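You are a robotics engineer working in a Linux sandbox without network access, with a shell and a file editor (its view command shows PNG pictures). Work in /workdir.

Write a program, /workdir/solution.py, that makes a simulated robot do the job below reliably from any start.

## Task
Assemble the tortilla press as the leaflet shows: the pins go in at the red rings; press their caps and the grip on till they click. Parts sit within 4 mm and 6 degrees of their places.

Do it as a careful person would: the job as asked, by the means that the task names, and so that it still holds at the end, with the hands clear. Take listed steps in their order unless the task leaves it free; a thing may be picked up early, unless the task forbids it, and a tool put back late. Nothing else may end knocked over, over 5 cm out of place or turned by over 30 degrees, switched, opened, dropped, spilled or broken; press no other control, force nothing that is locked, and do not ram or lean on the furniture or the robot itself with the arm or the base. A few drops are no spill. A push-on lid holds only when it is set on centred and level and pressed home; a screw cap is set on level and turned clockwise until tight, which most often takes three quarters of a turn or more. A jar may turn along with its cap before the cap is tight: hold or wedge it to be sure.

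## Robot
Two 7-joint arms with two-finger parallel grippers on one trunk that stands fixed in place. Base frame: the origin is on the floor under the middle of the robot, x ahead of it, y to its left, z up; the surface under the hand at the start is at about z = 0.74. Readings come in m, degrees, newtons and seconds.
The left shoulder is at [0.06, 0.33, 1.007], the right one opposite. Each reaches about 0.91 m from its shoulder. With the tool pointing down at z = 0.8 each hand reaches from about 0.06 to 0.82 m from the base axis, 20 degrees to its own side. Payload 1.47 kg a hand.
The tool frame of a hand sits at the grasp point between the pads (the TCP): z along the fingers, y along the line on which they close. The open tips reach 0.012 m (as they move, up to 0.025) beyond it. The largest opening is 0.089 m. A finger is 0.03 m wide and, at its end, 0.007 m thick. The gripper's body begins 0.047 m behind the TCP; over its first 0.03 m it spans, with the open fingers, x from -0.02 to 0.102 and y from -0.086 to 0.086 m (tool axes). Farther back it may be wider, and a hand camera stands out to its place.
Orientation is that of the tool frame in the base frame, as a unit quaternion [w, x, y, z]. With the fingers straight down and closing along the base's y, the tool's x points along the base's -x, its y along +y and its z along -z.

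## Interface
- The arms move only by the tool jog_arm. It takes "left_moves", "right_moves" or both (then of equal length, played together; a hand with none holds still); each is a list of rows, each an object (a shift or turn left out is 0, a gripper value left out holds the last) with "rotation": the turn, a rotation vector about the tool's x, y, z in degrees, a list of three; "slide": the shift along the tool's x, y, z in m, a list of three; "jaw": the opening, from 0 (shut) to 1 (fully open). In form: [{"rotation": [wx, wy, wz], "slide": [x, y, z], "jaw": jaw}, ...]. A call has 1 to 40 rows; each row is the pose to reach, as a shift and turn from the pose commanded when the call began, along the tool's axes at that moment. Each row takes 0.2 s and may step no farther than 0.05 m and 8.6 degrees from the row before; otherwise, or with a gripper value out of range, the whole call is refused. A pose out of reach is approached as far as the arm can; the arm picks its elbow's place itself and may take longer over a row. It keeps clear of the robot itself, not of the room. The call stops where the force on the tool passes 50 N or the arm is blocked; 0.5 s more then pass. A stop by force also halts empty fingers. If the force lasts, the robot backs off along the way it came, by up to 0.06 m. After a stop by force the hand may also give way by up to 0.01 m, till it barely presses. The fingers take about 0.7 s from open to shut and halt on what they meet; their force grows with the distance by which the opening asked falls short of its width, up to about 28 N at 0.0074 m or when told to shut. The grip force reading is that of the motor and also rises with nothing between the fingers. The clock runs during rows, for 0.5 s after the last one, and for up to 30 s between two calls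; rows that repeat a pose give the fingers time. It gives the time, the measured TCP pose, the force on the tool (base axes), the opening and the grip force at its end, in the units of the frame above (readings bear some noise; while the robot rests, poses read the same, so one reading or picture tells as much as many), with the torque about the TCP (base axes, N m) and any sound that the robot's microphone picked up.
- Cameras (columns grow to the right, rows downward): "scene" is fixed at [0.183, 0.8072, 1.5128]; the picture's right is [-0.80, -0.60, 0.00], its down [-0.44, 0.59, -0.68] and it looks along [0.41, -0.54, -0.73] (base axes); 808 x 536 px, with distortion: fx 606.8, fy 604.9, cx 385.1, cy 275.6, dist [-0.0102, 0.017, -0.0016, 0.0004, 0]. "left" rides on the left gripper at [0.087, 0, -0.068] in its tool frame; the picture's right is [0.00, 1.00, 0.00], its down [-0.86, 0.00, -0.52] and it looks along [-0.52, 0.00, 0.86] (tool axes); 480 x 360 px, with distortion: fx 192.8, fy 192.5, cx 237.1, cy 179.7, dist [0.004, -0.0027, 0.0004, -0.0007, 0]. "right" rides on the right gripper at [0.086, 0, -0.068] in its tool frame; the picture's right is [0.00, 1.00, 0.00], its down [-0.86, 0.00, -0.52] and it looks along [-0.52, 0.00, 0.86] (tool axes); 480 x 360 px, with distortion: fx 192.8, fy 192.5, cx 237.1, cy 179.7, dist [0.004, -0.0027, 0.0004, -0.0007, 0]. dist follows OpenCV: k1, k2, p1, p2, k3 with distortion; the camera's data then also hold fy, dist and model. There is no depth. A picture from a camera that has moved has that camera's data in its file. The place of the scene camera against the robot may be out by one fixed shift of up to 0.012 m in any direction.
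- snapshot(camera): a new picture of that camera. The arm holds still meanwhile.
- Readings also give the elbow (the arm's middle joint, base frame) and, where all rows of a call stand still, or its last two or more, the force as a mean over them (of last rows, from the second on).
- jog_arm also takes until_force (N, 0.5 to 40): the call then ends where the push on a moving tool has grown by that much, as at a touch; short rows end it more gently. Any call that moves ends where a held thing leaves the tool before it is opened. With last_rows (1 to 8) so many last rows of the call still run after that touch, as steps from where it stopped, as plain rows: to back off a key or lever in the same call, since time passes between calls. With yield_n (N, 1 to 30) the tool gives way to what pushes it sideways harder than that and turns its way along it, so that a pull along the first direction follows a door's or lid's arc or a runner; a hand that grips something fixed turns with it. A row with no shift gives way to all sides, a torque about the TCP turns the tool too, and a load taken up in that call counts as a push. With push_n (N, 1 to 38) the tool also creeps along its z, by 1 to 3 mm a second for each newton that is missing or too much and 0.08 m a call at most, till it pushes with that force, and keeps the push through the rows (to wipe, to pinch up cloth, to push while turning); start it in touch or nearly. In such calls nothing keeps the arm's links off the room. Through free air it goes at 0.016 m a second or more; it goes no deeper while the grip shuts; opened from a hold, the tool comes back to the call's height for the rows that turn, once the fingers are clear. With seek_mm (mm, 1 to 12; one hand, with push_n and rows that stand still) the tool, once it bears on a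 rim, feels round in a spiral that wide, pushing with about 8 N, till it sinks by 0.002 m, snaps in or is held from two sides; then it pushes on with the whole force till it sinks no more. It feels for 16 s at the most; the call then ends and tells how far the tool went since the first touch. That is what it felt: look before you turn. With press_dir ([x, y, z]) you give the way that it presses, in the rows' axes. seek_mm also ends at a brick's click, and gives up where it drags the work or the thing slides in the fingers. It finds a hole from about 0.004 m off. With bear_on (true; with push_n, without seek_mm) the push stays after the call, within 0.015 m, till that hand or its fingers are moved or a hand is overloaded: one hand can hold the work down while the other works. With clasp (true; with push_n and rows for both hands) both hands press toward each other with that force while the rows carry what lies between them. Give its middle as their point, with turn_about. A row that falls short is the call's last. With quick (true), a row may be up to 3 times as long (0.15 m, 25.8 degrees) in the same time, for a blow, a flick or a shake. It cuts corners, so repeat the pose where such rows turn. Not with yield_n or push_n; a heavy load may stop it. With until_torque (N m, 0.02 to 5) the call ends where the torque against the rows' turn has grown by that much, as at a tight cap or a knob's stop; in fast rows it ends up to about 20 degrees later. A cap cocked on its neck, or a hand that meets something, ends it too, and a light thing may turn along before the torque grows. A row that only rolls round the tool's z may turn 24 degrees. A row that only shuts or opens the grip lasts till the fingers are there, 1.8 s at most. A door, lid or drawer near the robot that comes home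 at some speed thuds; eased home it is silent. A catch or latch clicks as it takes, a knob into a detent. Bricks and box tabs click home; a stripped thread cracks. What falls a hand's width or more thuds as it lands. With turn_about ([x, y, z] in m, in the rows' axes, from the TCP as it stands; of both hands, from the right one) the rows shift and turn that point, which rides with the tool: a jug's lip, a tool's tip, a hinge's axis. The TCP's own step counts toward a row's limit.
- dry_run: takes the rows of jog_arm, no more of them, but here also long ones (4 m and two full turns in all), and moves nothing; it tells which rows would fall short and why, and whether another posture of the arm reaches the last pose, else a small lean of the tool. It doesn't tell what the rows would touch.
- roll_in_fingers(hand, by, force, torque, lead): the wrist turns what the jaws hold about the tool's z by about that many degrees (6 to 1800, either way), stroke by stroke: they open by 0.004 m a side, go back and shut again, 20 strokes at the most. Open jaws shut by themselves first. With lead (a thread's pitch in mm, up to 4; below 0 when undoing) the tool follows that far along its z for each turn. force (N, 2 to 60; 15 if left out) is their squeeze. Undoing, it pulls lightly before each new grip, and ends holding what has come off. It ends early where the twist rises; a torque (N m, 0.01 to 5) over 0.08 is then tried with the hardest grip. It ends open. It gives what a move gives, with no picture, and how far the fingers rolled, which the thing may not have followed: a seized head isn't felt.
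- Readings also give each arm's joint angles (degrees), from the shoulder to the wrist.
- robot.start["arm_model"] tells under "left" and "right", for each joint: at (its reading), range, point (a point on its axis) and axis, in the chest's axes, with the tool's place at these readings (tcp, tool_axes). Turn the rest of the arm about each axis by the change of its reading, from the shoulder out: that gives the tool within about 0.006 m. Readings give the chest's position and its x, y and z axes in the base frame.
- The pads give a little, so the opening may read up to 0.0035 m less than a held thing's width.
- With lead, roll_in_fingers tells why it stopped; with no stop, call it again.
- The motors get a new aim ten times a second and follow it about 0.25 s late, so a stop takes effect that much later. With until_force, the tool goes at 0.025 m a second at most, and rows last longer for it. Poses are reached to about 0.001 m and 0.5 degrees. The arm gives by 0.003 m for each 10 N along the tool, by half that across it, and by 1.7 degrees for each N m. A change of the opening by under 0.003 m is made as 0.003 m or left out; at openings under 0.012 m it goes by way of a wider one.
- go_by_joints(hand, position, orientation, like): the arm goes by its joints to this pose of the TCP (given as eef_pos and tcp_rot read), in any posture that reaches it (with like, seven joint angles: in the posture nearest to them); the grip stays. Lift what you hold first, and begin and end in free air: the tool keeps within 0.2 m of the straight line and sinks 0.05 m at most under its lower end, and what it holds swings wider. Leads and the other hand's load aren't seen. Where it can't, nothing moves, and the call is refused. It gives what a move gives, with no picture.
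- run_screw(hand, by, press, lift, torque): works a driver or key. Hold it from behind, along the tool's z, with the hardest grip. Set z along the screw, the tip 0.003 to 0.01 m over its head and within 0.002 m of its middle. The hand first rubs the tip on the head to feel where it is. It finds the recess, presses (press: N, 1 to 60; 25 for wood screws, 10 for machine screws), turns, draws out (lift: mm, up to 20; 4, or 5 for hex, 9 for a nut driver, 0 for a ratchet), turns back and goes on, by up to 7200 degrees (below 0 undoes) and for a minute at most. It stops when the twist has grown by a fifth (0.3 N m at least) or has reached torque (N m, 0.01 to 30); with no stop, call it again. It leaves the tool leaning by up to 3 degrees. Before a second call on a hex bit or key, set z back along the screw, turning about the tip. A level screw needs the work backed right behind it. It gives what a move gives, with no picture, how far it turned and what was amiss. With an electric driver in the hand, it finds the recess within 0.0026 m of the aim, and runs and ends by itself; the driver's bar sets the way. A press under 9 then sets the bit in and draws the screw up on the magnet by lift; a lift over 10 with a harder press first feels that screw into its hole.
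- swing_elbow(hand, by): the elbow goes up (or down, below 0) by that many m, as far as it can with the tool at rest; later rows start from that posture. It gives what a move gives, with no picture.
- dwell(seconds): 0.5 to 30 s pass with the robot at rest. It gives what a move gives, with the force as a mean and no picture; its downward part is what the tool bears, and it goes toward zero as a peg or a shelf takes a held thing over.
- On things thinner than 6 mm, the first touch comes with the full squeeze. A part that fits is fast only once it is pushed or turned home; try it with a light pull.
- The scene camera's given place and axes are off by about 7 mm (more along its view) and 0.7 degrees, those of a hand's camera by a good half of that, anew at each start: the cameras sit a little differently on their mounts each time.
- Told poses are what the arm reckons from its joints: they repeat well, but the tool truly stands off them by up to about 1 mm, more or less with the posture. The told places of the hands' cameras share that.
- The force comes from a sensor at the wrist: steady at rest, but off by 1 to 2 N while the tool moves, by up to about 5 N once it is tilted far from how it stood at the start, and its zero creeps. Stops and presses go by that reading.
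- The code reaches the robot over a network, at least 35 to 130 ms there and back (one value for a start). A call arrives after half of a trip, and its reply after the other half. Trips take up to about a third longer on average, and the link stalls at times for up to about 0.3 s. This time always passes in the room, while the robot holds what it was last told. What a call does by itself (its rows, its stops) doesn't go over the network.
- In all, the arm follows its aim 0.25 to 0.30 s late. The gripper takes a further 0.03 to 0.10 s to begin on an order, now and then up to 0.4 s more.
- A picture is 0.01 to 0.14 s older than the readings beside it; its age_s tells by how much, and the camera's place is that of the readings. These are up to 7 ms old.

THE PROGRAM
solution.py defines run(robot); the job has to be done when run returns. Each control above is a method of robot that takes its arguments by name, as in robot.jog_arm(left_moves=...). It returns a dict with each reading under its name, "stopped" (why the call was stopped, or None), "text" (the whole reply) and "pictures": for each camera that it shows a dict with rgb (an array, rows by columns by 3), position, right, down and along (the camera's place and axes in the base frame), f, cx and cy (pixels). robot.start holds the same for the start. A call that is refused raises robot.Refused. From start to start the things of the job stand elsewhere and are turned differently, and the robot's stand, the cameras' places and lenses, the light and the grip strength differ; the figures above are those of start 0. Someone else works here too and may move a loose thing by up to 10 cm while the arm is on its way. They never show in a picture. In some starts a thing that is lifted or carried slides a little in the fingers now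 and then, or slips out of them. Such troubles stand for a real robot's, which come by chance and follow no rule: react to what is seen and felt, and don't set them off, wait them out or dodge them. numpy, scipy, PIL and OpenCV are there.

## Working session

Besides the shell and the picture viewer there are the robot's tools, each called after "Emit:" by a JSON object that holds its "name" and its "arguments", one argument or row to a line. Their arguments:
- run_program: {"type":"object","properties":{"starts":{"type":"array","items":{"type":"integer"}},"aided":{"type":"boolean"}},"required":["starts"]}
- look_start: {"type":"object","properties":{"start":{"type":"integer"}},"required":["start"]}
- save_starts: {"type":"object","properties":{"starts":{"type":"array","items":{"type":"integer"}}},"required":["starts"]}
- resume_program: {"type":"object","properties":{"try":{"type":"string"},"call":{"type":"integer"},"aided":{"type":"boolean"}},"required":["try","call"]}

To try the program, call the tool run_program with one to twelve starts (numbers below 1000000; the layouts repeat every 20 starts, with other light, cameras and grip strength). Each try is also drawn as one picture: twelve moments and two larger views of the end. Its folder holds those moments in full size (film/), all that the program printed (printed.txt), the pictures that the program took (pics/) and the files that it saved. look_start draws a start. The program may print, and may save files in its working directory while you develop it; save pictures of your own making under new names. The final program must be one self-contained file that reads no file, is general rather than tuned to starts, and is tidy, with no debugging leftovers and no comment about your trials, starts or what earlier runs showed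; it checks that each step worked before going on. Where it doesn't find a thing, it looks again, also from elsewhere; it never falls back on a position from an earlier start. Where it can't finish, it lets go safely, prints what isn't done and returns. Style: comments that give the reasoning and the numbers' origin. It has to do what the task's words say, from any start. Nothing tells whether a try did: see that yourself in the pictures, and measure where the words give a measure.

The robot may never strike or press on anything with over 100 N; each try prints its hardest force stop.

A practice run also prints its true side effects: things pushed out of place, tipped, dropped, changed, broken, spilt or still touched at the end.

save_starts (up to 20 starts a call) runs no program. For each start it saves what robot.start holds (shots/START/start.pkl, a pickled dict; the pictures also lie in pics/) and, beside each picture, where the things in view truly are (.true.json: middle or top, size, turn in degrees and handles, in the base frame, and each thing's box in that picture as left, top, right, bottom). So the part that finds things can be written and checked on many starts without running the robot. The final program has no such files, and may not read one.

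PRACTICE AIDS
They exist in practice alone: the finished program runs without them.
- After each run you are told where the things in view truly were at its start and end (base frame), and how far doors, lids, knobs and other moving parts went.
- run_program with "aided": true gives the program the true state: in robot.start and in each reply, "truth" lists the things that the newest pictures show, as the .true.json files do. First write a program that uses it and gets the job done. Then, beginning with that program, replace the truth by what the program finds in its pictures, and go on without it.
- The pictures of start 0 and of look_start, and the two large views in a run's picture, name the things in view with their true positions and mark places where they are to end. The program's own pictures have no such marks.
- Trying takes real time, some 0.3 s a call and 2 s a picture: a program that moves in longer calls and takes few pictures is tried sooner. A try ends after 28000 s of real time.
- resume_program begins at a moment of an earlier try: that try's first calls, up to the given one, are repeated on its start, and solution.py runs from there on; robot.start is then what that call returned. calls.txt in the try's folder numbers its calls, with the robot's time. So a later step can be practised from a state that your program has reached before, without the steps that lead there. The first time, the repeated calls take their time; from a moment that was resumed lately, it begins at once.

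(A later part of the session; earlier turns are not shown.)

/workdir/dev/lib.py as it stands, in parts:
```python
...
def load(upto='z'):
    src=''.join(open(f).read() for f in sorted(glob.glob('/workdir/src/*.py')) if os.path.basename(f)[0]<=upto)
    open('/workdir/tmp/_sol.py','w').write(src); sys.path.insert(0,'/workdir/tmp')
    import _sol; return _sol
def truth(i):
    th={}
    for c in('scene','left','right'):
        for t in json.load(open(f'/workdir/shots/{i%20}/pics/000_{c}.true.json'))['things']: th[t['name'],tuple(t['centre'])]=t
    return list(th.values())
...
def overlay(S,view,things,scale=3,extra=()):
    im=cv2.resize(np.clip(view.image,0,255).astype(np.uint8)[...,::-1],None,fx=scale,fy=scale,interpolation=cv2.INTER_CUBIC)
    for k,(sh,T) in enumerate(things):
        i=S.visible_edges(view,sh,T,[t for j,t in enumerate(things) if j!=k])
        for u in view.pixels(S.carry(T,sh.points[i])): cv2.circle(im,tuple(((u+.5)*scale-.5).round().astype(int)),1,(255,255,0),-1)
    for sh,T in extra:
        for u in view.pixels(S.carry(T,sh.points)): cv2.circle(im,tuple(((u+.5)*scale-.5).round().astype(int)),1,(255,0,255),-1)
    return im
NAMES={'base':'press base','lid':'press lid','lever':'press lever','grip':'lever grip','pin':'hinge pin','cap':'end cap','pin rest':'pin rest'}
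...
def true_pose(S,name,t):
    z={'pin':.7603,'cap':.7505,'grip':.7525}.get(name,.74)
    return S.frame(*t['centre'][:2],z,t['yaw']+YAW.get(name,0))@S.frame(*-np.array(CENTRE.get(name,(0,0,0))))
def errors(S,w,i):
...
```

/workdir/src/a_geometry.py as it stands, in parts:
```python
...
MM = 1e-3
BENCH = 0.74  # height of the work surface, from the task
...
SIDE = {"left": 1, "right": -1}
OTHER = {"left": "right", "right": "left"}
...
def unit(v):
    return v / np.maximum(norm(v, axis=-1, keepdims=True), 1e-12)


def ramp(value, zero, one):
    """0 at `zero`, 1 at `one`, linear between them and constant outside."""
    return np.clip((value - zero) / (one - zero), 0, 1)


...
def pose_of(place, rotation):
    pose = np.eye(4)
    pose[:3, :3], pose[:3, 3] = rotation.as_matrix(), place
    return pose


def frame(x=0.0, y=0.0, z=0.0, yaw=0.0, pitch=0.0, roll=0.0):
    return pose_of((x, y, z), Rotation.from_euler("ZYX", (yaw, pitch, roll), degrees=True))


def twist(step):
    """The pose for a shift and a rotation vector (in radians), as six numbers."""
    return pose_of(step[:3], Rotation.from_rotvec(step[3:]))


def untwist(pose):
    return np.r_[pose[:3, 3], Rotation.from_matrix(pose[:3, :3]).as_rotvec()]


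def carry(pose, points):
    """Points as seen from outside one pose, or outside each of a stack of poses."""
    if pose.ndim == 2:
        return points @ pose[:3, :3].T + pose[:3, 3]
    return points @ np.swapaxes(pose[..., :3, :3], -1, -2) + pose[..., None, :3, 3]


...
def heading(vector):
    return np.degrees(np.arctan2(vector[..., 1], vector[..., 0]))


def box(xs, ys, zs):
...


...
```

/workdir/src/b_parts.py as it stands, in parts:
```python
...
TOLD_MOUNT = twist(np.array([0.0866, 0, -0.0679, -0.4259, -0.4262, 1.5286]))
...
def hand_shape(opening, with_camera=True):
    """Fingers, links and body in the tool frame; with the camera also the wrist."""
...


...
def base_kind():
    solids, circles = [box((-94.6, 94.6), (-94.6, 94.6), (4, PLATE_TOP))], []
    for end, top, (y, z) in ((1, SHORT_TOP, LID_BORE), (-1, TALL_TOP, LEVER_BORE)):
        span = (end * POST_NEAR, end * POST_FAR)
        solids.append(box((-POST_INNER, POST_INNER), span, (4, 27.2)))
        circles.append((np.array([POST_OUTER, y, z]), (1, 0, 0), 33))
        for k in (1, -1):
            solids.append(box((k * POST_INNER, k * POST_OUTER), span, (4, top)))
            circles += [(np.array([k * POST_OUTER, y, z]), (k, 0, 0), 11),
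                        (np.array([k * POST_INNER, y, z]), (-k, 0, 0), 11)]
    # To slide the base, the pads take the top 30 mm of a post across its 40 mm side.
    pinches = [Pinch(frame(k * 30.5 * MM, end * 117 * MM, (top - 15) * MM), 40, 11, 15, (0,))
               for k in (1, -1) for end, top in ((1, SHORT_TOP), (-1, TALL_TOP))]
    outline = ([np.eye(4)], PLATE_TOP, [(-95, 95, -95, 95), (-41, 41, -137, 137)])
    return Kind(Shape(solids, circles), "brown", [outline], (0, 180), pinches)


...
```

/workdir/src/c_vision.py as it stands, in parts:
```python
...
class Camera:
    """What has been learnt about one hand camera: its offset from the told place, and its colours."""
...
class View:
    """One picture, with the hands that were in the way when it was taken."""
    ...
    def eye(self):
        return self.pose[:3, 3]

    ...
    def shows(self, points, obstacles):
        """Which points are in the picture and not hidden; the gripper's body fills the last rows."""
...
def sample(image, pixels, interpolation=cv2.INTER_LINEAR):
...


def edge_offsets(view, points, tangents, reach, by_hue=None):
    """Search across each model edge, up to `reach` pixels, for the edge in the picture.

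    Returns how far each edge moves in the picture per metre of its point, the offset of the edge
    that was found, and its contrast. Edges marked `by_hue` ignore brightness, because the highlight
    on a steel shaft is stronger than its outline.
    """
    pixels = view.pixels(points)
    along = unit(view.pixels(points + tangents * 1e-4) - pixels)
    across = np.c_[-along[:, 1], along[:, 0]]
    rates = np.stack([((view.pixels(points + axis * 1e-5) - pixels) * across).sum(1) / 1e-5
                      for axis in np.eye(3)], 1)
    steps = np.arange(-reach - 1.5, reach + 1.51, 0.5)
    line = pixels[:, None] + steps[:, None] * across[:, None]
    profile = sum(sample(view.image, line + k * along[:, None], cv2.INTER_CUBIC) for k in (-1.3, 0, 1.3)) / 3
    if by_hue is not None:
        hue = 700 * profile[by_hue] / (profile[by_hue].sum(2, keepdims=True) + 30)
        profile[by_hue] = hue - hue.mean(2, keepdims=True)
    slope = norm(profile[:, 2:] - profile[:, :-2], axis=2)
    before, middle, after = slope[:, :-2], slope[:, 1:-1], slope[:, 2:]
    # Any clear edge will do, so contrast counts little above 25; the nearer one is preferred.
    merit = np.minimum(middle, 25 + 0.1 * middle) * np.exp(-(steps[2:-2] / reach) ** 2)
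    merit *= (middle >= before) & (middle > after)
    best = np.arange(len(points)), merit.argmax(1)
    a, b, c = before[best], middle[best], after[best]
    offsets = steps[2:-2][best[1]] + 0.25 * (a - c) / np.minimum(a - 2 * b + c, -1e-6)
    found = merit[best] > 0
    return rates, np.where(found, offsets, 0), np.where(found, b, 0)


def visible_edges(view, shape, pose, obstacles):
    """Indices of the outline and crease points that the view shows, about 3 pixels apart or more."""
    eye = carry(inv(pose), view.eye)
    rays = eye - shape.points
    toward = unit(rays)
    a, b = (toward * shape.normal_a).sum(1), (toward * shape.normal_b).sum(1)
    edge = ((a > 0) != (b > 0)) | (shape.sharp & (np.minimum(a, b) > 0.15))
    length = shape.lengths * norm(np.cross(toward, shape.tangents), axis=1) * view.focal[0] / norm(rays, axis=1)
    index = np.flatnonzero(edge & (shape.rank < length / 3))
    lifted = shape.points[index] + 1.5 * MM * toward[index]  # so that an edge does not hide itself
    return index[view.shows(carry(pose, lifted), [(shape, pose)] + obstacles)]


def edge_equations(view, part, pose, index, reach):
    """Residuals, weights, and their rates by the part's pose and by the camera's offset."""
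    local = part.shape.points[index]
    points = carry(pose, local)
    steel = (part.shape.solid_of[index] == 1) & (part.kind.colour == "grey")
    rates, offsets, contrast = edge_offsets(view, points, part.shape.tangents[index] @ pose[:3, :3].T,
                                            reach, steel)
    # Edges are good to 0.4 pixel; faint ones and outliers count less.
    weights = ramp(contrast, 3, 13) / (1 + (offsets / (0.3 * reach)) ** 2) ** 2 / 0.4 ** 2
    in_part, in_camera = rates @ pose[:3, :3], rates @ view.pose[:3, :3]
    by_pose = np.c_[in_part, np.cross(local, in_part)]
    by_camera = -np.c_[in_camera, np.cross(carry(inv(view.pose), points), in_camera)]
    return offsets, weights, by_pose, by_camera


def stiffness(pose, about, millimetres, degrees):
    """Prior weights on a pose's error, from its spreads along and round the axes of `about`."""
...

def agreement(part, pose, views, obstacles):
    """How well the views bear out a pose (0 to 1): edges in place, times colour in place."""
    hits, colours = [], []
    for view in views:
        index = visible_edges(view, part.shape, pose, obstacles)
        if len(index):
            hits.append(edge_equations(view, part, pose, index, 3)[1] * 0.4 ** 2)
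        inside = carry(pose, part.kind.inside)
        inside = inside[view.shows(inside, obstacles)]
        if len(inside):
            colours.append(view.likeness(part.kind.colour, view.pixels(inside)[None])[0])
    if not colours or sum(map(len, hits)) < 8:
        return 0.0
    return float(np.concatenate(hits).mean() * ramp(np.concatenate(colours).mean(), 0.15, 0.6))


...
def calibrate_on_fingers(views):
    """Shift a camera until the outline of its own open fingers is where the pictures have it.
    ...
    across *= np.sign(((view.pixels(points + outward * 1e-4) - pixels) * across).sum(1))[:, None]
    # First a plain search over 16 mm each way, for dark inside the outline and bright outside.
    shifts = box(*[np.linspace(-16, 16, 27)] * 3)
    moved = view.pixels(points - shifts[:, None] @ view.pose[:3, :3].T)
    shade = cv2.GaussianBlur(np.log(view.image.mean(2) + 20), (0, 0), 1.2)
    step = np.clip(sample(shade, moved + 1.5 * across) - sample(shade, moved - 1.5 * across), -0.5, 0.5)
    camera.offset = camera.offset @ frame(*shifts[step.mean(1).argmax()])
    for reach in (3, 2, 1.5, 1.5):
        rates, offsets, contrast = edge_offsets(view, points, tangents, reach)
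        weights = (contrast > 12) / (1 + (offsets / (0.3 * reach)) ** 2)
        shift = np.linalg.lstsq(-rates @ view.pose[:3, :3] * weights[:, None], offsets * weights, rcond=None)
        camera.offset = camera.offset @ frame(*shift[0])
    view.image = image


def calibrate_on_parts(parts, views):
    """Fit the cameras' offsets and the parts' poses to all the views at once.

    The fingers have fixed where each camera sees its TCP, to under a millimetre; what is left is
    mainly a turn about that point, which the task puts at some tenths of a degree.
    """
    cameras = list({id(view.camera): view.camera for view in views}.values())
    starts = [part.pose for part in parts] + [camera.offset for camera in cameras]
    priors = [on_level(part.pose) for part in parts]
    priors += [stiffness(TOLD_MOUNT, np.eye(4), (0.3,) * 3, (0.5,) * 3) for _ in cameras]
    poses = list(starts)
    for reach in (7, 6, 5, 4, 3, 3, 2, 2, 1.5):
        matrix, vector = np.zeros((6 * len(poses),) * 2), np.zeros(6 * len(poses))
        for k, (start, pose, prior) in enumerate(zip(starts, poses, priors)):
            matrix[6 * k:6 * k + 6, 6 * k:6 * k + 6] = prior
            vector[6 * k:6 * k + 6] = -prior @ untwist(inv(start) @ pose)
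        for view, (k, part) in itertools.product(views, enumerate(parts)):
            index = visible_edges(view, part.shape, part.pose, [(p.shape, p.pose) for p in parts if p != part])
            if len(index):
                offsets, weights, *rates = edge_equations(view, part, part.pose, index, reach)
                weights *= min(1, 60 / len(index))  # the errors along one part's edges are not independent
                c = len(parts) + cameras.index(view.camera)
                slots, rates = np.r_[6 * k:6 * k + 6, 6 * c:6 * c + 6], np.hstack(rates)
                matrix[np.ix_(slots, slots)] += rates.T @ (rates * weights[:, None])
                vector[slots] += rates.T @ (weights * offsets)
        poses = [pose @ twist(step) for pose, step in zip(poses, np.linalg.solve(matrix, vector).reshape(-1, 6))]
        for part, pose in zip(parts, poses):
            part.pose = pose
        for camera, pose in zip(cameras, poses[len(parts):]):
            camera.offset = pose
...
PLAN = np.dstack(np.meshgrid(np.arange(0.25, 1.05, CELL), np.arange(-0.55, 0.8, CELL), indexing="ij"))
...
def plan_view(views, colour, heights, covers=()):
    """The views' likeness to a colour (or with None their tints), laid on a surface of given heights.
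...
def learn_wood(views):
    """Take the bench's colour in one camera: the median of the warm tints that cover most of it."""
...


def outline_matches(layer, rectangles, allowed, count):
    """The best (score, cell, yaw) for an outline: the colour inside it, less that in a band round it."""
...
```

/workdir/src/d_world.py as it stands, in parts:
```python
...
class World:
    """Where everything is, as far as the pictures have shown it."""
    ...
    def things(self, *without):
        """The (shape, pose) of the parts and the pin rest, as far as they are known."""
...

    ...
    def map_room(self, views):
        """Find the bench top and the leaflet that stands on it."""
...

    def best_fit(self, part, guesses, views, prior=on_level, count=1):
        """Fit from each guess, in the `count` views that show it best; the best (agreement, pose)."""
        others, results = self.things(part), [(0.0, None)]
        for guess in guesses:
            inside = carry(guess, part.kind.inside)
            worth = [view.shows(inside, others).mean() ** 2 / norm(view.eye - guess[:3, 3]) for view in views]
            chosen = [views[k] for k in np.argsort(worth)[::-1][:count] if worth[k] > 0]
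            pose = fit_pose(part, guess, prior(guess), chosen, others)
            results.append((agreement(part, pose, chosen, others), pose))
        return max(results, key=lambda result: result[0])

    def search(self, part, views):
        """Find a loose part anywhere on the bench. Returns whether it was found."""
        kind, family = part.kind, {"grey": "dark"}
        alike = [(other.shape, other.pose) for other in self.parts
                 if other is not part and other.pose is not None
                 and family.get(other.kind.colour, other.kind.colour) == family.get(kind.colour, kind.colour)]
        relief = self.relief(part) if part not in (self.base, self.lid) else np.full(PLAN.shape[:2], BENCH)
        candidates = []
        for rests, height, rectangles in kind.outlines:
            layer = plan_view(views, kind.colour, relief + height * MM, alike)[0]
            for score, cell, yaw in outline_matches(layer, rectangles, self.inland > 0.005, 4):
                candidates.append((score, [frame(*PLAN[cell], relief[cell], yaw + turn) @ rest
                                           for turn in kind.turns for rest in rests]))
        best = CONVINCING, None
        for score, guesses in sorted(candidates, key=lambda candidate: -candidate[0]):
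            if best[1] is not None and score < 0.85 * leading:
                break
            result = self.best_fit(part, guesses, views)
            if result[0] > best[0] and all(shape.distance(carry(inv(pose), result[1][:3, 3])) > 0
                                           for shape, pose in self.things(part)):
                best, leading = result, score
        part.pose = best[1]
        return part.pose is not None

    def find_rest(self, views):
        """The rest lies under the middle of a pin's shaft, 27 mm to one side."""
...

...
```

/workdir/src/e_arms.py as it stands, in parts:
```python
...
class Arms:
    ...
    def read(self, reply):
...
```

```bash
cd /workdir && cat >> dev/lib.py <<'EOF'
import zlib
def rec(path): return pickle.loads(zlib.decompress(open(path+'/rec.pkl','rb').read()))
EOF
cat > dev/t4.py <<'EOF'
import sys; sys.path.insert(0,'dev')
from lib import *
S=load('e'); globals().update({k:v for k,v in vars(S).items() if not k.startswith('__')})
def tp(s,o): w,x,y,z=s[o+'_tcp_rot']; return pose_of(s[o+'_eef_pos'],Rotation.from_quat([x,y,z,w]))
for d in sorted(glob.glob('runs/005_*')):
    i=int(d.split('start')[1]); s,log=rec(d); t=time.time(); cams={c:Camera() for c in SIDE}; views=[]; last=s
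    for c in SIDE: views.append(View(s['pictures'][c],cams[c],.089,(hand_shape(.089),tp(s,OTHER[c]))))
    for n,k,r in log:
        if n=='jog_arm': last=r
        if n=='snapshot': c=k['camera']; views.append(View(r['pictures'][c],cams[c],.089,(hand_shape(.089),tp(last,OTHER[c]))))
    for c in SIDE: vs=[v for v in views if v.camera is cams[c]]; calibrate_on_fingers(vs); learn_wood(vs)
    o0={c:cams[c].offset.copy() for c in SIDE}
    w=World(); w.map_room(views)
    for p in w.parts: w.search(p,views)
    print(i,f'{time.time()-t:.0f}s',errors(S,w,i))
    calibrate_on_parts([p for p in w.parts[:6] if p.pose is not None],views)
    for p in w.parts:
        if p.pose is not None: p.pose=w.best_fit(p,[p.pose],views,count=4)[1]
    w.find_rest(views)
    print('   ',errors(S,w,i),[round(w.best_fit(p,[p.pose],views,count=4)[0],2) for p in w.parts+[w.rest] if p.pose is not None],len(w.room))
    print('   ',[(untwist(TOLD_MOUNT@inv(o0[c])@cams[c].offset@inv(TOLD_MOUNT))*np.r_[[1000]*3,[57.3]*3]).round(1).tolist() for c in SIDE])
    ims=[overlay(S,v,w.things(),1,w.room[2:]) for v in views]
    cv2.imwrite(f'tmp/s{i}.png',np.vstack([np.hstack(ims[:4]),np.hstack(ims[4:])]))
    pickle.dump((w,views),open(f'tmp/w{i}.pkl','wb'))
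EOF
python dev/t4.py
```

```text
20 8s base:2.3/-0 lid:3.3/0 lever:MISSING grip:0.4/-0 pin:2.0/-0 pin:MISSING cap:1.3/-1 cap:1.8/-1 pin rest:MISSING
    base:0.2/-0 lid:1.4/0 lever:MISSING grip:0.2/-0 pin:1.6/0 pin:MISSING cap:0.3/-0 cap:0.4/-0 rest:0.2/0 [0.58, 0.71, 0.72, 0.67, 0.74, 0.72, 0.59] 3
    [[0.3, -0.1, -0.1, -0.1, 0.3, -0.1], [0.2, 0.1, 0.5, -0.5, -0.1, -0.2]]
21 8s base:1.9/-1 lid:2.6/-0 ever:0.7/-0 grip:1.7/-1 pin:2.4/-1 pin:1.2/-1 cap:1.8/0 cap:0.9/-1 pin rest:MISSING
    base:0.4/-0 lid:1.6/-0 ever:1.1/0 grip:1.2/-0 pin:0.9/-0 pin:0.6/-0 cap:1.7/-0 cap:1.1/-1 rest:0.8/-0 [0.73, 0.82, 0.71, 0.65, 0.65, 0.63, 0.55, 0.62, 0.7] 3
    [[0.5, 0.1, -0.5, 0.3, 0.2, -0.1], [0.2, 0.2, -0.3, 0.1, 0.0, -0.3]]
22 8s base:2.5/-0 lid:3.2/-0 ever:2.5/-1 grip:1.1/0 pin:2.6/-1 pin:2.6/-1 cap:2.4/-1 cap:4.1/-1 pin rest:MISSING
    base:0.6/-0 lid:1.7/0 ever:1.3/0 grip:1.5/0 pin:1.2/-0 pin:1.1/-1 cap:0.6/-0 cap:0.3/-1 pin rest:MISSING [0.61, 0.68, 0.78, 0.75, 0.57, 0.56, 0.64, 0.7] 3
    [[0.2, -0.1, -0.9, -0.1, 0.2, -0.1], [0.5, -0.0, -0.4, 0.3, 0.2, -0.5]]
23 7s base:0.8/-0 lid:MISSING ever:0.8/0 grip:1.5/1 pin:0.6/-0 pin:2.4/2 cap:0.6/-3 cap:1.1/-1 pin rest:MISSING
    base:0.6/-0 lid:MISSING ever:0.9/0 grip:0.9/0 pin:0.6/-1 pin:1.0/-0 cap:1.4/0 cap:1.7/-3 rest:0.3/-0 [0.68, 0.86, 0.67, 0.61, 0.65, 0.72, 0.7, 0.69] 3
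    [[0.2, -0.1, 0.0, -0.0, -0.2, -0.1], [0.4, 0.2, -0.4, -0.2, -0.0, 0.1]]
25 8s base:1.1/0 lid:MISSING ever:2.2/179!! grip:MISSING pin:MISSING pin:MISSING cap:3.3/-1 cap:3.0/1 pin rest:MISSING
    base:1.6/0 lid:MISSING ever:1.1/180!! grip:MISSING pin:MISSING pin:MISSING cap:2.2/1 cap:0.9/3 pin rest:MISSING [0.54, 0.58, 0.55, 0.61] 3
    [[0.4, -0.1, -0.5, 0.4, -0.2, 0.2], [-0.8, 0.2, -0.3, -0.0, -0.5, 0.2]]
26 7s base:MISSING lid:1.2/0 ever:0.6/0 grip:0.9/-2 pin:3.5/-1 pin:2.5/1 cap:1.2/-2 cap:1.1/-1 pin rest:MISSING
    base:MISSING lid:1.1/0 ever:0.3/1 grip:0.6/-0 pin:1.2/-1 pin:1.2/-1 cap:0.5/-1 cap:0.6/-0 rest:0.3/-0 [0.75, 0.87, 0.67, 0.62, 0.63, 0.63, 0.7, 0.74] 3
    [[0.1, 0.2, -0.3, 0.1, 0.4, 0.2], [0.2, 0.4, -0.6, -0.1, -0.3, -0.1]]
28 7s base:0.8/-0 lid:1.0/0 lever:MISSING grip:0.5/-1 pin:1.7/-1 pin:1.2/0 cap:2.8/0 cap:1.7/-1 pin rest:MISSING
    base:0.7/-0 lid:0.9/0 lever:MISSING grip:0.8/-0 pin:0.7/-0 pin:1.6/-1 cap:0.5/-1 cap:0.8/-1 rest:1.1/-0 [0.69, 0.75, 0.66, 0.65, 0.6, 0.66, 0.7, 0.68] 3
    [[0.6, 0.2, -0.2, 0.2, -0.2, -0.1], [0.6, 0.4, -0.4, -0.1, 0.3, 0.1]]
30 7s base:2.1/0 lid:2.6/0 ever:2.6/1 grip:2.4/1 pin:2.0/0 pin:1.4/1 cap:0.8/-2 cap:2.9/2 pin rest:MISSING
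    base:1.5/0 lid:1.8/0 ever:2.1/1 grip:1.9/1 pin:1.3/0 pin:1.1/0 cap:1.8/0 cap:1.6/-0 rest:0.9/0 [0.56, 0.67, 0.69, 0.69, 0.64, 0.66, 0.64, 0.61, 0.66] 3
    [[0.3, 0.6, -0.5, 0.0, -0.4, 0.0], [1.1, 0.1, -1.0, -0.3, -0.1, 0.4]]
32 9s base:MISSING lid:1.0/-0 ever:1.4/-0 grip:2.1/-1 pin:1.2/1 pin:0.4/0 cap:1.2/-0 cap:3.6/-1 pin rest:MISSING
    base:MISSING lid:1.1/0 ever:0.8/-0 grip:0.4/0 pin:2.1/1 pin:1.5/1 cap:0.6/1 cap:1.9/-1 rest:0.6/0 [0.77, 0.67, 0.58, 0.65, 0.67, 0.68, 0.73, 0.69] 3
    [[0.4, -0.0, -0.1, -0.0, 0.3, -0.4], [-0.1, 0.0, -0.1, 0.4, -0.1, -0.1]]
35 9s base:2.1/-0 lid:1.8/0 ever:0.7/-0 grip:0.8/-0 pin:583.8/-144!! pin:10.0/0!! cap:0.9/-1 cap:0.4/-0 pin rest:MISSING
    base:0.3/-0 lid:0.7/1 ever:1.4/-0 grip:1.1/0 pin:585.9/-144!! pin:9.2/0!! cap:0.9/-0 cap:0.7/0 rest:0.7/0 [0.57, 0.75, 0.78, 0.78, 0.39, 0.37, 0.7, 0.65, 0.64] 3
    [[-0.6, -0.0, -0.5, -0.3, 0.3, -0.2], [0.1, 0.1, 0.8, -0.1, 0.1, -0.3]]
37 8s base:MISSING lid:2.1/-1 ever:1.2/-0 grip:1.3/-1 pin:1.0/-0 pin:0.5/-0 cap:1.2/0 cap:1.0/-0 pin rest:MISSING
    base:MISSING lid:0.8/-0 ever:0.3/-0 grip:0.4/-0 pin:1.4/-0 pin:1.4/-0 cap:0.7/-0 cap:1.0/2 rest:1.0/-0 [0.74, 0.78, 0.6, 0.64, 0.65, 0.7, 0.69, 0.72] 3
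    [[0.6, 0.4, -0.2, -0.0, -0.3, -0.7], [-0.0, 0.2, -0.3, 0.1, 0.4, 0.1]]
39 9s base:1.3/-0 lid:1.8/-1 lever:MISSING grip:1.0/-0 pin:1.8/1 pin:1.9/1 cap:1.3/1 cap:1.3/-3 pin rest:MISSING
    base:1.2/-0 lid:1.8/-0 lever:MISSING grip:1.0/-1 pin:1.3/1 pin:1.4/0 cap:0.7/0 cap:0.5/-2 rest:1.5/0 [0.64, 0.74, 0.61, 0.62, 0.64, 0.54, 0.59, 0.48] 3
    [[0.2, 0.3, 0.0, 0.0, -0.0, -0.3], [0.0, 0.6, 0.1, 0.2, -0.1, 0.2]]
```

```bash
cd /workdir && cat > dev/t5.py <<'EOF'
import sys; sys.path.insert(0,'dev')
from lib import *
S=load('e'); globals().update({k:v for k,v in vars(S).items() if not k.startswith('__')})
out=[]
for i,name in [(20,'lever'),(20,'pin'),(23,'lid'),(25,'grip'),(25,'pin'),(26,'base'),(28,'lever'),(35,'pin')]:
    w,views=pickle.load(open(f'tmp/w{i}.pkl','rb')); p=[q for q in w.parts if q.name==name][-1]
    Ts=[true_pose(S,name,t) for t in truth(i) if t['name']==NAMES[name]]
    for q in w.parts:
        if q.name==name: q.pose=None
    rests,h,rect=p.kind.outlines[-1]
    layer=plan_view(views,p.kind.colour,BENCH+h*MM)[0]
    print(i,name,[(round(float(s),2),(PLAN[c]*1000).round().tolist(),int(y)) for s,c,y in outline_matches(layer,rect,w.inland>.005,4)],[((T[:2,3]*1000).round().tolist(),round(heading(T[:,0]))) for T in Ts])
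    T=Ts[0]; print('    ',[(round(v.shows(carry(T,p.kind.inside),w.things(p)).mean(),2),round(w.best_fit(p,[T],[v])[0],2)) for v in views])
    out.append(np.dstack([layer*255,layer*255,layer*200+55*(w.inland>0)])[::-1,::-1].astype(np.uint8))
cv2.imwrite('tmp/a.png',np.vstack([np.hstack(out[:4]),np.hstack(out[4:])])[:,:])
EOF
python dev/t5.py | sed 's/np.float64//g'
```

```text
20 lever [(0.51, [648.0, 425.0], 156), (0.5, [508.0, 487.0], 156), (0.47, [718.0, 60.0], 272), (0.44, [745.0, 77.0], 88)] [([718.0, 71.0], -90)]
     [((0.78), 0.57), ((0.63), 0.85), ((0.0), 0.0), ((0.4), 0.91), ((0.71), 0.73), ((0.0), 0.0), ((0.54), 0.9), ((1.0), 0.89)]
20 pin [(0.74, [430.0, -140.0], 84), (0.73, [488.0, -145.0], 88), (0.64, [435.0, -43.0], 268), (0.64, [490.0, -48.0], 268)] [([433.0, -141.0], 86), ([487.0, -145.0], 86)]
     [((0.94), 0.66), ((0.94), 0.58), ((0.0), 0.0), ((0.85), 0.74), ((0.93), 0.63), ((0.95), 0.74), ((0.95), 0.59), ((0.95), 0.74)]
23 lid [(0.63, [570.0, 360.0], 248), (0.44, [538.0, 372.0], 160), (0.38, [603.0, 347.0], 248), (0.37, [565.0, 395.0], 132)] [([567.0, 359.0], -112)]
     [((0.79), 0.71), ((0.47), 0.72), ((1.0), 0.75), ((1.0), 0.83), ((0.77), 0.86), ((0.0), 0.0), ((0.0), 0.0), ((1.0), 0.7)]
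25 grip [(0.8, [803.0, 12.0], 160), (0.52, [785.0, 22.0], 150), (0.48, [823.0, 7.0], 160), (0.28, [765.0, 22.0], 170)] [([803.0, 12.0], 156)]
     [((0.0), 0.0), ((1.0), 0.56), ((0.0), 0.0), ((0.0), 0.0), ((0.0), 0.0), ((1.0), 0.53), ((0.0), 0.0), ((1.0), 0.62)]
25 pin [(0.74, [545.0, -40.0], 84), (0.72, [495.0, -35.0], 88), (0.64, [498.0, 60.0], 268), (0.64, [555.0, 57.0], 264)] [([494.0, -38.0], 85), ([548.0, -42.0], 85)]
     [((1.0), 0.62), ((1.0), 0.54), ((0.0), 0.0), ((1.0), 0.59), ((1.0), 0.65), ((0.63), 0.67), ((0.72), 0.69), ((1.0), 0.56)]
26 base [(0.51, [640.0, 147.0], 4), (0.48, [690.0, 147.0], 48), (0.47, [603.0, 147.0], 136), (0.42, [665.0, 120.0], 168)] [([639.0, 146.0], -86)]
     [((1.0), 0.71), ((0.81), 0.72), ((0.0), 0.0), ((0.68), 0.69), ((1.0), 0.75), ((0.0), 0.0), ((0.74), 0.69), ((0.74), 0.79)]
28 lever [(0.69, [498.0, 787.0], 180), (0.68, [598.0, -53.0], 268), (0.61, [498.0, 755.0], 0), (0.57, [443.0, 787.0], 180)] [([598.0, -50.0], -94)]
     [((1.0), 0.85), ((1.0), 0.83), ((0.0), 0.0), ((0.17), 0.91), ((0.83), 0.88), ((1.0), 0.66), ((1.0), 0.57), ((1.0), 0.81)]
35 pin [(0.75, [435.0, -140.0], 56), (0.75, [478.0, -173.0], 56), (0.66, [535.0, -93.0], 232), (0.66, [493.0, -60.0], 232)] [([433.0, -138.0], 54), ([477.0, -170.0], 54)]
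     [((0.95), 0.75), ((0.94), 0.68), ((0.0), 0.0), ((0.89), 0.65), ((0.93), 0.72), ((0.95), 0.61), ((0.95), 0.63), ((0.95), 0.6)]
```

View /workdir/tmp/s25.png

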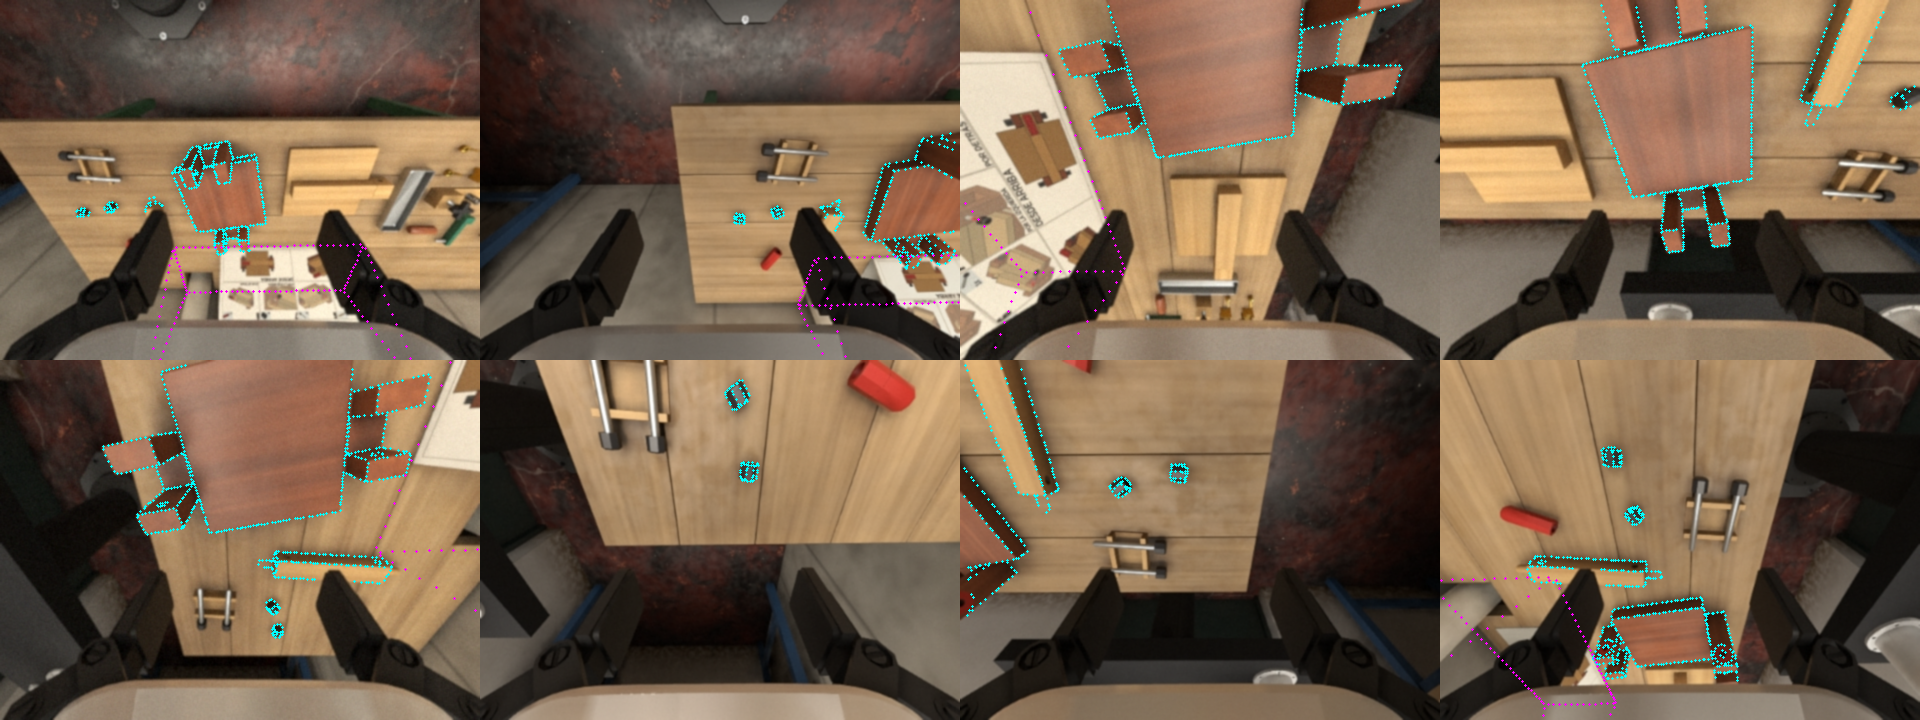

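```bash
cd /workdir && python - <<'EOF'
s=open('src/c_vision.py').read()
a=s.index('def edge_offsets('); b=s.index('def visible_edges(')
s=s[:a]+'''def edge_profiles(view, points, tangents, reach, by_hue=None):
    """Scan across each model edge, `reach` pixels each way, in half pixels.

    Returns how far each edge moves in the picture per metre of its point, the offsets scanned, and
    the contrast and exact offset of every edge in the picture there (contrast 0 where none is).
    Edges marked `by_hue` ignore brightness: the highlight on a steel shaft outshines its outline.
    """
    pixels = view.pixels(points)
    along = unit(view.pixels(points + tangents * 1e-4) - pixels)
    across = np.c_[-along[:, 1], along[:, 0]]
    rates = ((view.pixels(points + 1e-5 * np.eye(3)[:, None]) - pixels) * across).sum(2).T / 1e-5
    steps = np.arange(-reach - 1, reach + 1.01, 0.5)
    line = pixels[:, None] + steps[:, None] * across[:, None]
    profile = sum(sample(view.image, line + k * along[:, None], cv2.INTER_CUBIC) for k in (-1.3, 0, 1.3)) / 3
    if by_hue is not None:
        hue = 700 * profile[by_hue] / (profile[by_hue].sum(2, keepdims=True) + 30)
        profile[by_hue] = hue - hue.mean(2, keepdims=True)
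    slope = norm(profile[:, 2:] - profile[:, :-2], axis=2)
    before, middle, after = slope[:, :-2], slope[:, 1:-1], slope[:, 2:]
    peak = (middle >= before) & (middle > after)
    exact = steps[2:-2] + peak * 0.25 * (before - after) / np.minimum(before - 2 * middle + after, -1e-6)
    return rates, peak * middle, exact


def nearest_edges(contrast, exact, reach):
    """Pick one edge from each scan: any clear one will do, so contrast counts little above 25."""
    merit = np.minimum(contrast, 25 + 0.1 * contrast) * np.exp(-(exact / reach) ** 2)
    best = np.arange(len(merit)), merit.argmax(1)
    return exact[best], contrast[best]


'''+s[b:]
s=s.replace("Returns how far each edge moves in the picture per metre of its point, the offsets scanned, and\n    the contrast and exact offset of every edge in the picture there (contrast 0 where none is).","Returns how far each edge moves in the picture per metre of its point, and along each scan the\n    contrast (0 where there is no edge) and the exact offset of the edges in the picture.")
a=s.index('def edge_equations('); b=s.index('def agreement(')
s=s[:a]+'''def scan_part(view, part, pose, index, reach):
    """The scans across a part's edges, with their rates by the part's pose and the camera's offset."""
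    local = part.shape.points[index]
    points = carry(pose, local)
    steel = (part.shape.solid_of[index] == 1) & (part.kind.colour == "grey")
    rates, *scans = edge_profiles(view, points, part.shape.tangents[index] @ pose[:3, :3].T, reach, steel)
    in_part, in_camera = rates @ pose[:3, :3], rates @ view.pose[:3, :3]
    by_pose = np.c_[in_part, np.cross(local, in_part)]
    by_camera = -np.c_[in_camera, np.cross(carry(inv(view.pose), points), in_camera)]
    return scans, by_pose, by_camera


EDGE_ERROR = 0.4  # pixels


def edge_equations(view, part, pose, index, reach):
    """Residuals, weights and rates. Faint edges and outliers count less."""
    scans, by_pose, by_camera = scan_part(view, part, pose, index, reach)
    offsets, contrast = nearest_edges(*scans, reach)
    weights = ramp(contrast, 3, 13) / (1 + (offsets / (0.3 * reach)) ** 2) ** 2 / EDGE_ERROR ** 2
    return offsets, weights, by_pose, by_camera


def spread(pose, about, millimetres, degrees):
    """A pose's likely errors along and round the axes of `about`, as six columns in its own axes."""
    relative = inv(pose) @ about
    turn, place = relative[:3, :3], relative[:3, 3]
    adjoint = np.block([[turn, np.cross(place, turn.T).T], [np.zeros((3, 3)), turn]])
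    return adjoint * np.r_[np.multiply(millimetres, MM), np.radians(degrees)]


def on_level(pose):
    """The spread for a part that lies on something level: free to slide and turn, not to tip."""
    return spread(pose, frame(*pose[:3, 3]), (9, 9, 0.3), (0.1, 0.1, 7))


def vote_pose(part, pose, errors, view, obstacles):
    """Try a grid over the three largest of the `errors`, and take the pose with most edges in place."""
    for scale in (1, 0.25):
        index = visible_edges(view, part.shape, pose, obstacles)
        if len(index) < 8:
            break
        index = index[::len(index) // 150 + 1]
        effect = scan_part(view, part, pose, index, 1)[1] @ errors * scale
        loosest = np.argsort(np.abs(effect).mean(0))[3:]
        grid = box(*[np.linspace(-1000, 1000, 13)] * 3)
        moves = grid @ effect[:, loosest].T
        reach = int(min(np.abs(moves).max(), 50)) + 2
        contrast = scan_part(view, part, pose, index, reach)[0][0]
        width = max(1.5, np.abs(effect[:, loosest]).mean() / 4)  # in half pixels; bridges the grid's steps
        votes = cv2.GaussianBlur(ramp(contrast, 5, 20).astype(np.float32), (0, 1), width) * 2.5 * width
        votes = np.minimum(votes, 1) ** 2
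        slots = np.clip((2 * (moves + reach)).round().astype(int), 0, votes.shape[1] - 1)
        score = votes[np.arange(len(index)), slots].mean(1) - 0.01 * (grid ** 2).sum(1)
        pose = pose @ twist(errors[:, loosest] @ grid[score.argmax()] * scale)
    return pose


def fit_pose(part, start, errors, views, obstacles):
    """Move the model from `start` until its edges lie on those in the views: vote, then Gauss-Newton."""
    prior = inv(errors @ errors.T)
    pose = vote_pose(part, start, errors, views[0], obstacles)
    for round_, reach in enumerate((3, 3, 2, 1.5, 1.5)):
        if round_ % 3 == 0:
            shown = [visible_edges(view, part.shape, pose, obstacles) for view in views]
        matrix, vector = prior.copy(), -prior @ untwist(inv(start) @ pose)
        for view, index in zip(views, shown):
            if len(index):
                offsets, weights, rates, _ = edge_equations(view, part, pose, index, reach)
                weights *= min(1, 60 / len(index))  # the errors along one part's edges are not independent
                matrix += rates.T @ (rates * weights[:, None])
                vector += rates.T @ (weights * offsets)
        pose = pose @ twist(np.linalg.solve(matrix, vector))
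    return pose


'''+s[b:]
s=s.replace("[1] * 0.4 ** 2)","[1] * EDGE_ERROR ** 2)")
s=s.replace('''        rates, offsets, contrast = edge_offsets(view, points, tangents, reach)
''','''        rates, *scans = edge_profiles(view, points, tangents, reach)
        offsets, contrast = nearest_edges(*scans, reach)
''')
s=s.replace('''    priors = [on_level(part.pose) for part in parts]
    priors += [stiffness(TOLD_MOUNT, np.eye(4), (0.3,) * 3, (0.5,) * 3) for _ in cameras]
''','''    spreads = [on_level(part.pose) for part in parts]
    spreads += [spread(TOLD_MOUNT, np.eye(4), (0.3,) * 3, (0.5,) * 3) for _ in cameras]
    priors = [inv(errors @ errors.T) for errors in spreads]
''')
s=s.replace('''                weights *= min(1, 60 / len(index))  # the errors along one part's edges are not independent
''','')
s=s.replace('''    weights = ramp(contrast, 3, 13) / (1 + (offsets / (0.3 * reach)) ** 2) ** 2 / EDGE_ERROR ** 2
    return offsets, weights, by_pose, by_camera''','''    # Edges are good to 0.4 pixel, but the errors along one part are worth only some 60 independent ones.
    weights = in_place(offsets, contrast, reach) / 0.4 ** 2 * min(1, 60 / len(index))
    return offsets, weights, by_pose, by_camera''')
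s=s.replace('''EDGE_ERROR = 0.4  # pixels


def edge_equations(view, part, pose, index, reach):
    """Residuals, weights and rates. Faint edges and outliers count less."""''','''def in_place(offsets, contrast, reach):
    """1 for a clear edge just where the model has it, less for faint ones and for outliers."""
    return ramp(contrast, 3, 13) / (1 + (offsets / (0.3 * reach)) ** 2) ** 2


def edge_equations(view, part, pose, index, reach):
    """Residuals, weights and rates for a least-squares step."""''')
s=s.replace("hits.append(edge_equations(view, part, pose, index, 3)[1] * EDGE_ERROR ** 2)","hits.append(in_place(*nearest_edges(*scan_part(view, part, pose, index, 3)[0], 3), 3))")
open('src/c_vision.py','w').write(s)
s=open('src/b_parts.py').read()
s=s.replace('"brown", [outline], (0, 180), pinches)','"brown", [outline], (0, 90, 180, 270), pinches)')
open('src/b_parts.py','w').write(s)
s=open('src/d_world.py').read()
s=s.replace('''            pose = fit_pose(part, guess, prior(guess), chosen, others)
            results.append((agreement(part, pose, chosen, others), pose))''','''            if chosen:
                pose = fit_pose(part, guess, errors(guess), chosen, others)
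                results.append((agreement(part, pose, chosen, others), pose))''').replace("prior=on_level, count=1","errors=on_level, count=3")
s=s.replace("def search(self, part, views):","def search(self, part, views, count=3):").replace("self.best_fit(part, guesses, views)\n","self.best_fit(part, guesses, views, count=count)\n")
open('src/d_world.py','w').write(s)
s=open('dev/t4.py').read()
a=s.index("    for p in w.parts: w.search"); b=s.index("    w.find_rest")
s=s[:a]+'''    for p in w.parts[:4]: w.search(p,views,1)
    calibrate_on_parts([p for p in w.parts[:4] if p.pose is not None],views)
    for p in w.parts: w.search(p,views)
    calibrate_on_parts([p for p in w.parts[:6] if p.pose is not None],views)
'''+s[b:]
s=s.replace("print('   ',errors","print(i,f'{time.time()-t:.0f}s',errors").replace("    print('   ',[(untw","    if 0: print('   ',[(untw")
open('dev/t4.py','w').write(s)
EOF
python dev/t4.py
```

```text
20 14s base:0.3/-0 lid:1.1/1 ever:0.2/-0 grip:0.2/-0 pin:1.0/-0 pin:1.5/0 cap:0.2/-1 cap:0.3/0 rest:0.1/0 [0.57, 0.69, 0.81, 0.72, 0.66, 0.66, 0.73, 0.72, 0.74] 3
21 16s base:0.3/-0 lid:1.5/-0 ever:1.0/0 grip:1.2/-0 pin:0.8/-0 pin:0.3/-1 cap:1.0/-1 cap:1.7/-3 rest:0.8/-0 [0.73, 0.82, 0.7, 0.65, 0.65, 0.63, 0.61, 0.54, 0.69] 3
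22 15s base:0.2/-0 lid:1.4/0 ever:0.8/0 grip:1.3/0 pin:1.0/-0 pin:0.7/-0 cap:0.2/-2 cap:0.3/-0 rest:0.9/-0 [0.61, 0.69, 0.78, 0.76, 0.58, 0.58, 0.75, 0.64, 0.31] 3
23 15s base:0.7/-0 lid:0.8/-0 ever:0.9/0 grip:0.8/0 pin:1.0/-0 pin:0.7/-1 cap:1.4/2 cap:1.7/-2 rest:0.9/-0 [0.68, 0.77, 0.85, 0.67, 0.65, 0.61, 0.72, 0.7, 0.69] 3
25 15s base:1.6/0 lid:2.1/0 ever:1.0/-0 grip:1.4/-0 pin:1.9/0 pin:MISSING cap:2.2/-0 cap:0.7/1 rest:0.5/1 [0.54, 0.73, 0.8, 0.58, 0.56, 0.6, 0.65, 0.54] 3
26 16s base:0.6/-0 lid:0.9/0 ever:0.3/1 grip:0.6/-0 pin:1.3/-1 pin:1.2/-1 cap:0.6/-1 cap:0.5/-0 rest:8.0/-0!! [0.71, 0.75, 0.87, 0.67, 0.62, 0.63, 0.7, 0.62, 0.75] 3
28 15s base:0.5/-0 lid:0.8/0 ever:0.7/0 grip:2.8/-0 pin:0.6/-1 pin:1.4/-1 cap:0.8/-0 cap:0.8/-1 rest:1.0/-0 [0.69, 0.75, 0.71, 0.66, 0.65, 0.61, 0.71, 0.67, 0.69] 3
30 14s base:0.8/0 lid:1.4/0 ever:2.0/1 grip:1.9/1 pin:1.0/0 pin:1.5/-0 cap:1.6/2 cap:1.8/1 rest:1.6/0 [0.56, 0.67, 0.69, 0.7, 0.67, 0.62, 0.62, 0.64, 0.66] 3
32 14s base:0.6/0 lid:1.2/0 ever:0.8/-0 grip:0.5/0 pin:1.2/1 pin:1.7/1 cap:0.2/-1 cap:2.0/-0 rest:0.9/0 [0.64, 0.75, 0.66, 0.56, 0.67, 0.65, 0.7, 0.68, 0.7] 3
35 14s base:0.9/-0 lid:1.4/1 ever:1.1/-0 grip:0.9/0 pin:2.5/-1 pin:2.6/-0 cap:0.8/-1 cap:0.6/0 rest:0.9/-0 [0.6, 0.77, 0.78, 0.77, 0.65, 0.64, 0.73, 0.66, 0.71] 3
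37 15s base:0.2/0 lid:0.4/-0 ever:0.4/-0 grip:0.6/-1 pin:1.4/-0 pin:1.5/-0 cap:0.9/1 cap:0.7/-1 rest:1.0/-0 [0.65, 0.74, 0.78, 0.59, 0.64, 0.65, 0.7, 0.71, 0.71] 3
39 15s base:1.7/-0 lid:1.4/-0 lever:MISSING grip:0.9/-1 pin:1.3/0 pin:1.2/1 cap:0.5/-4 cap:0.5/2 rest:1.0/0 [0.64, 0.74, 0.61, 0.63, 0.62, 0.58, 0.54, 0.47] 3
```

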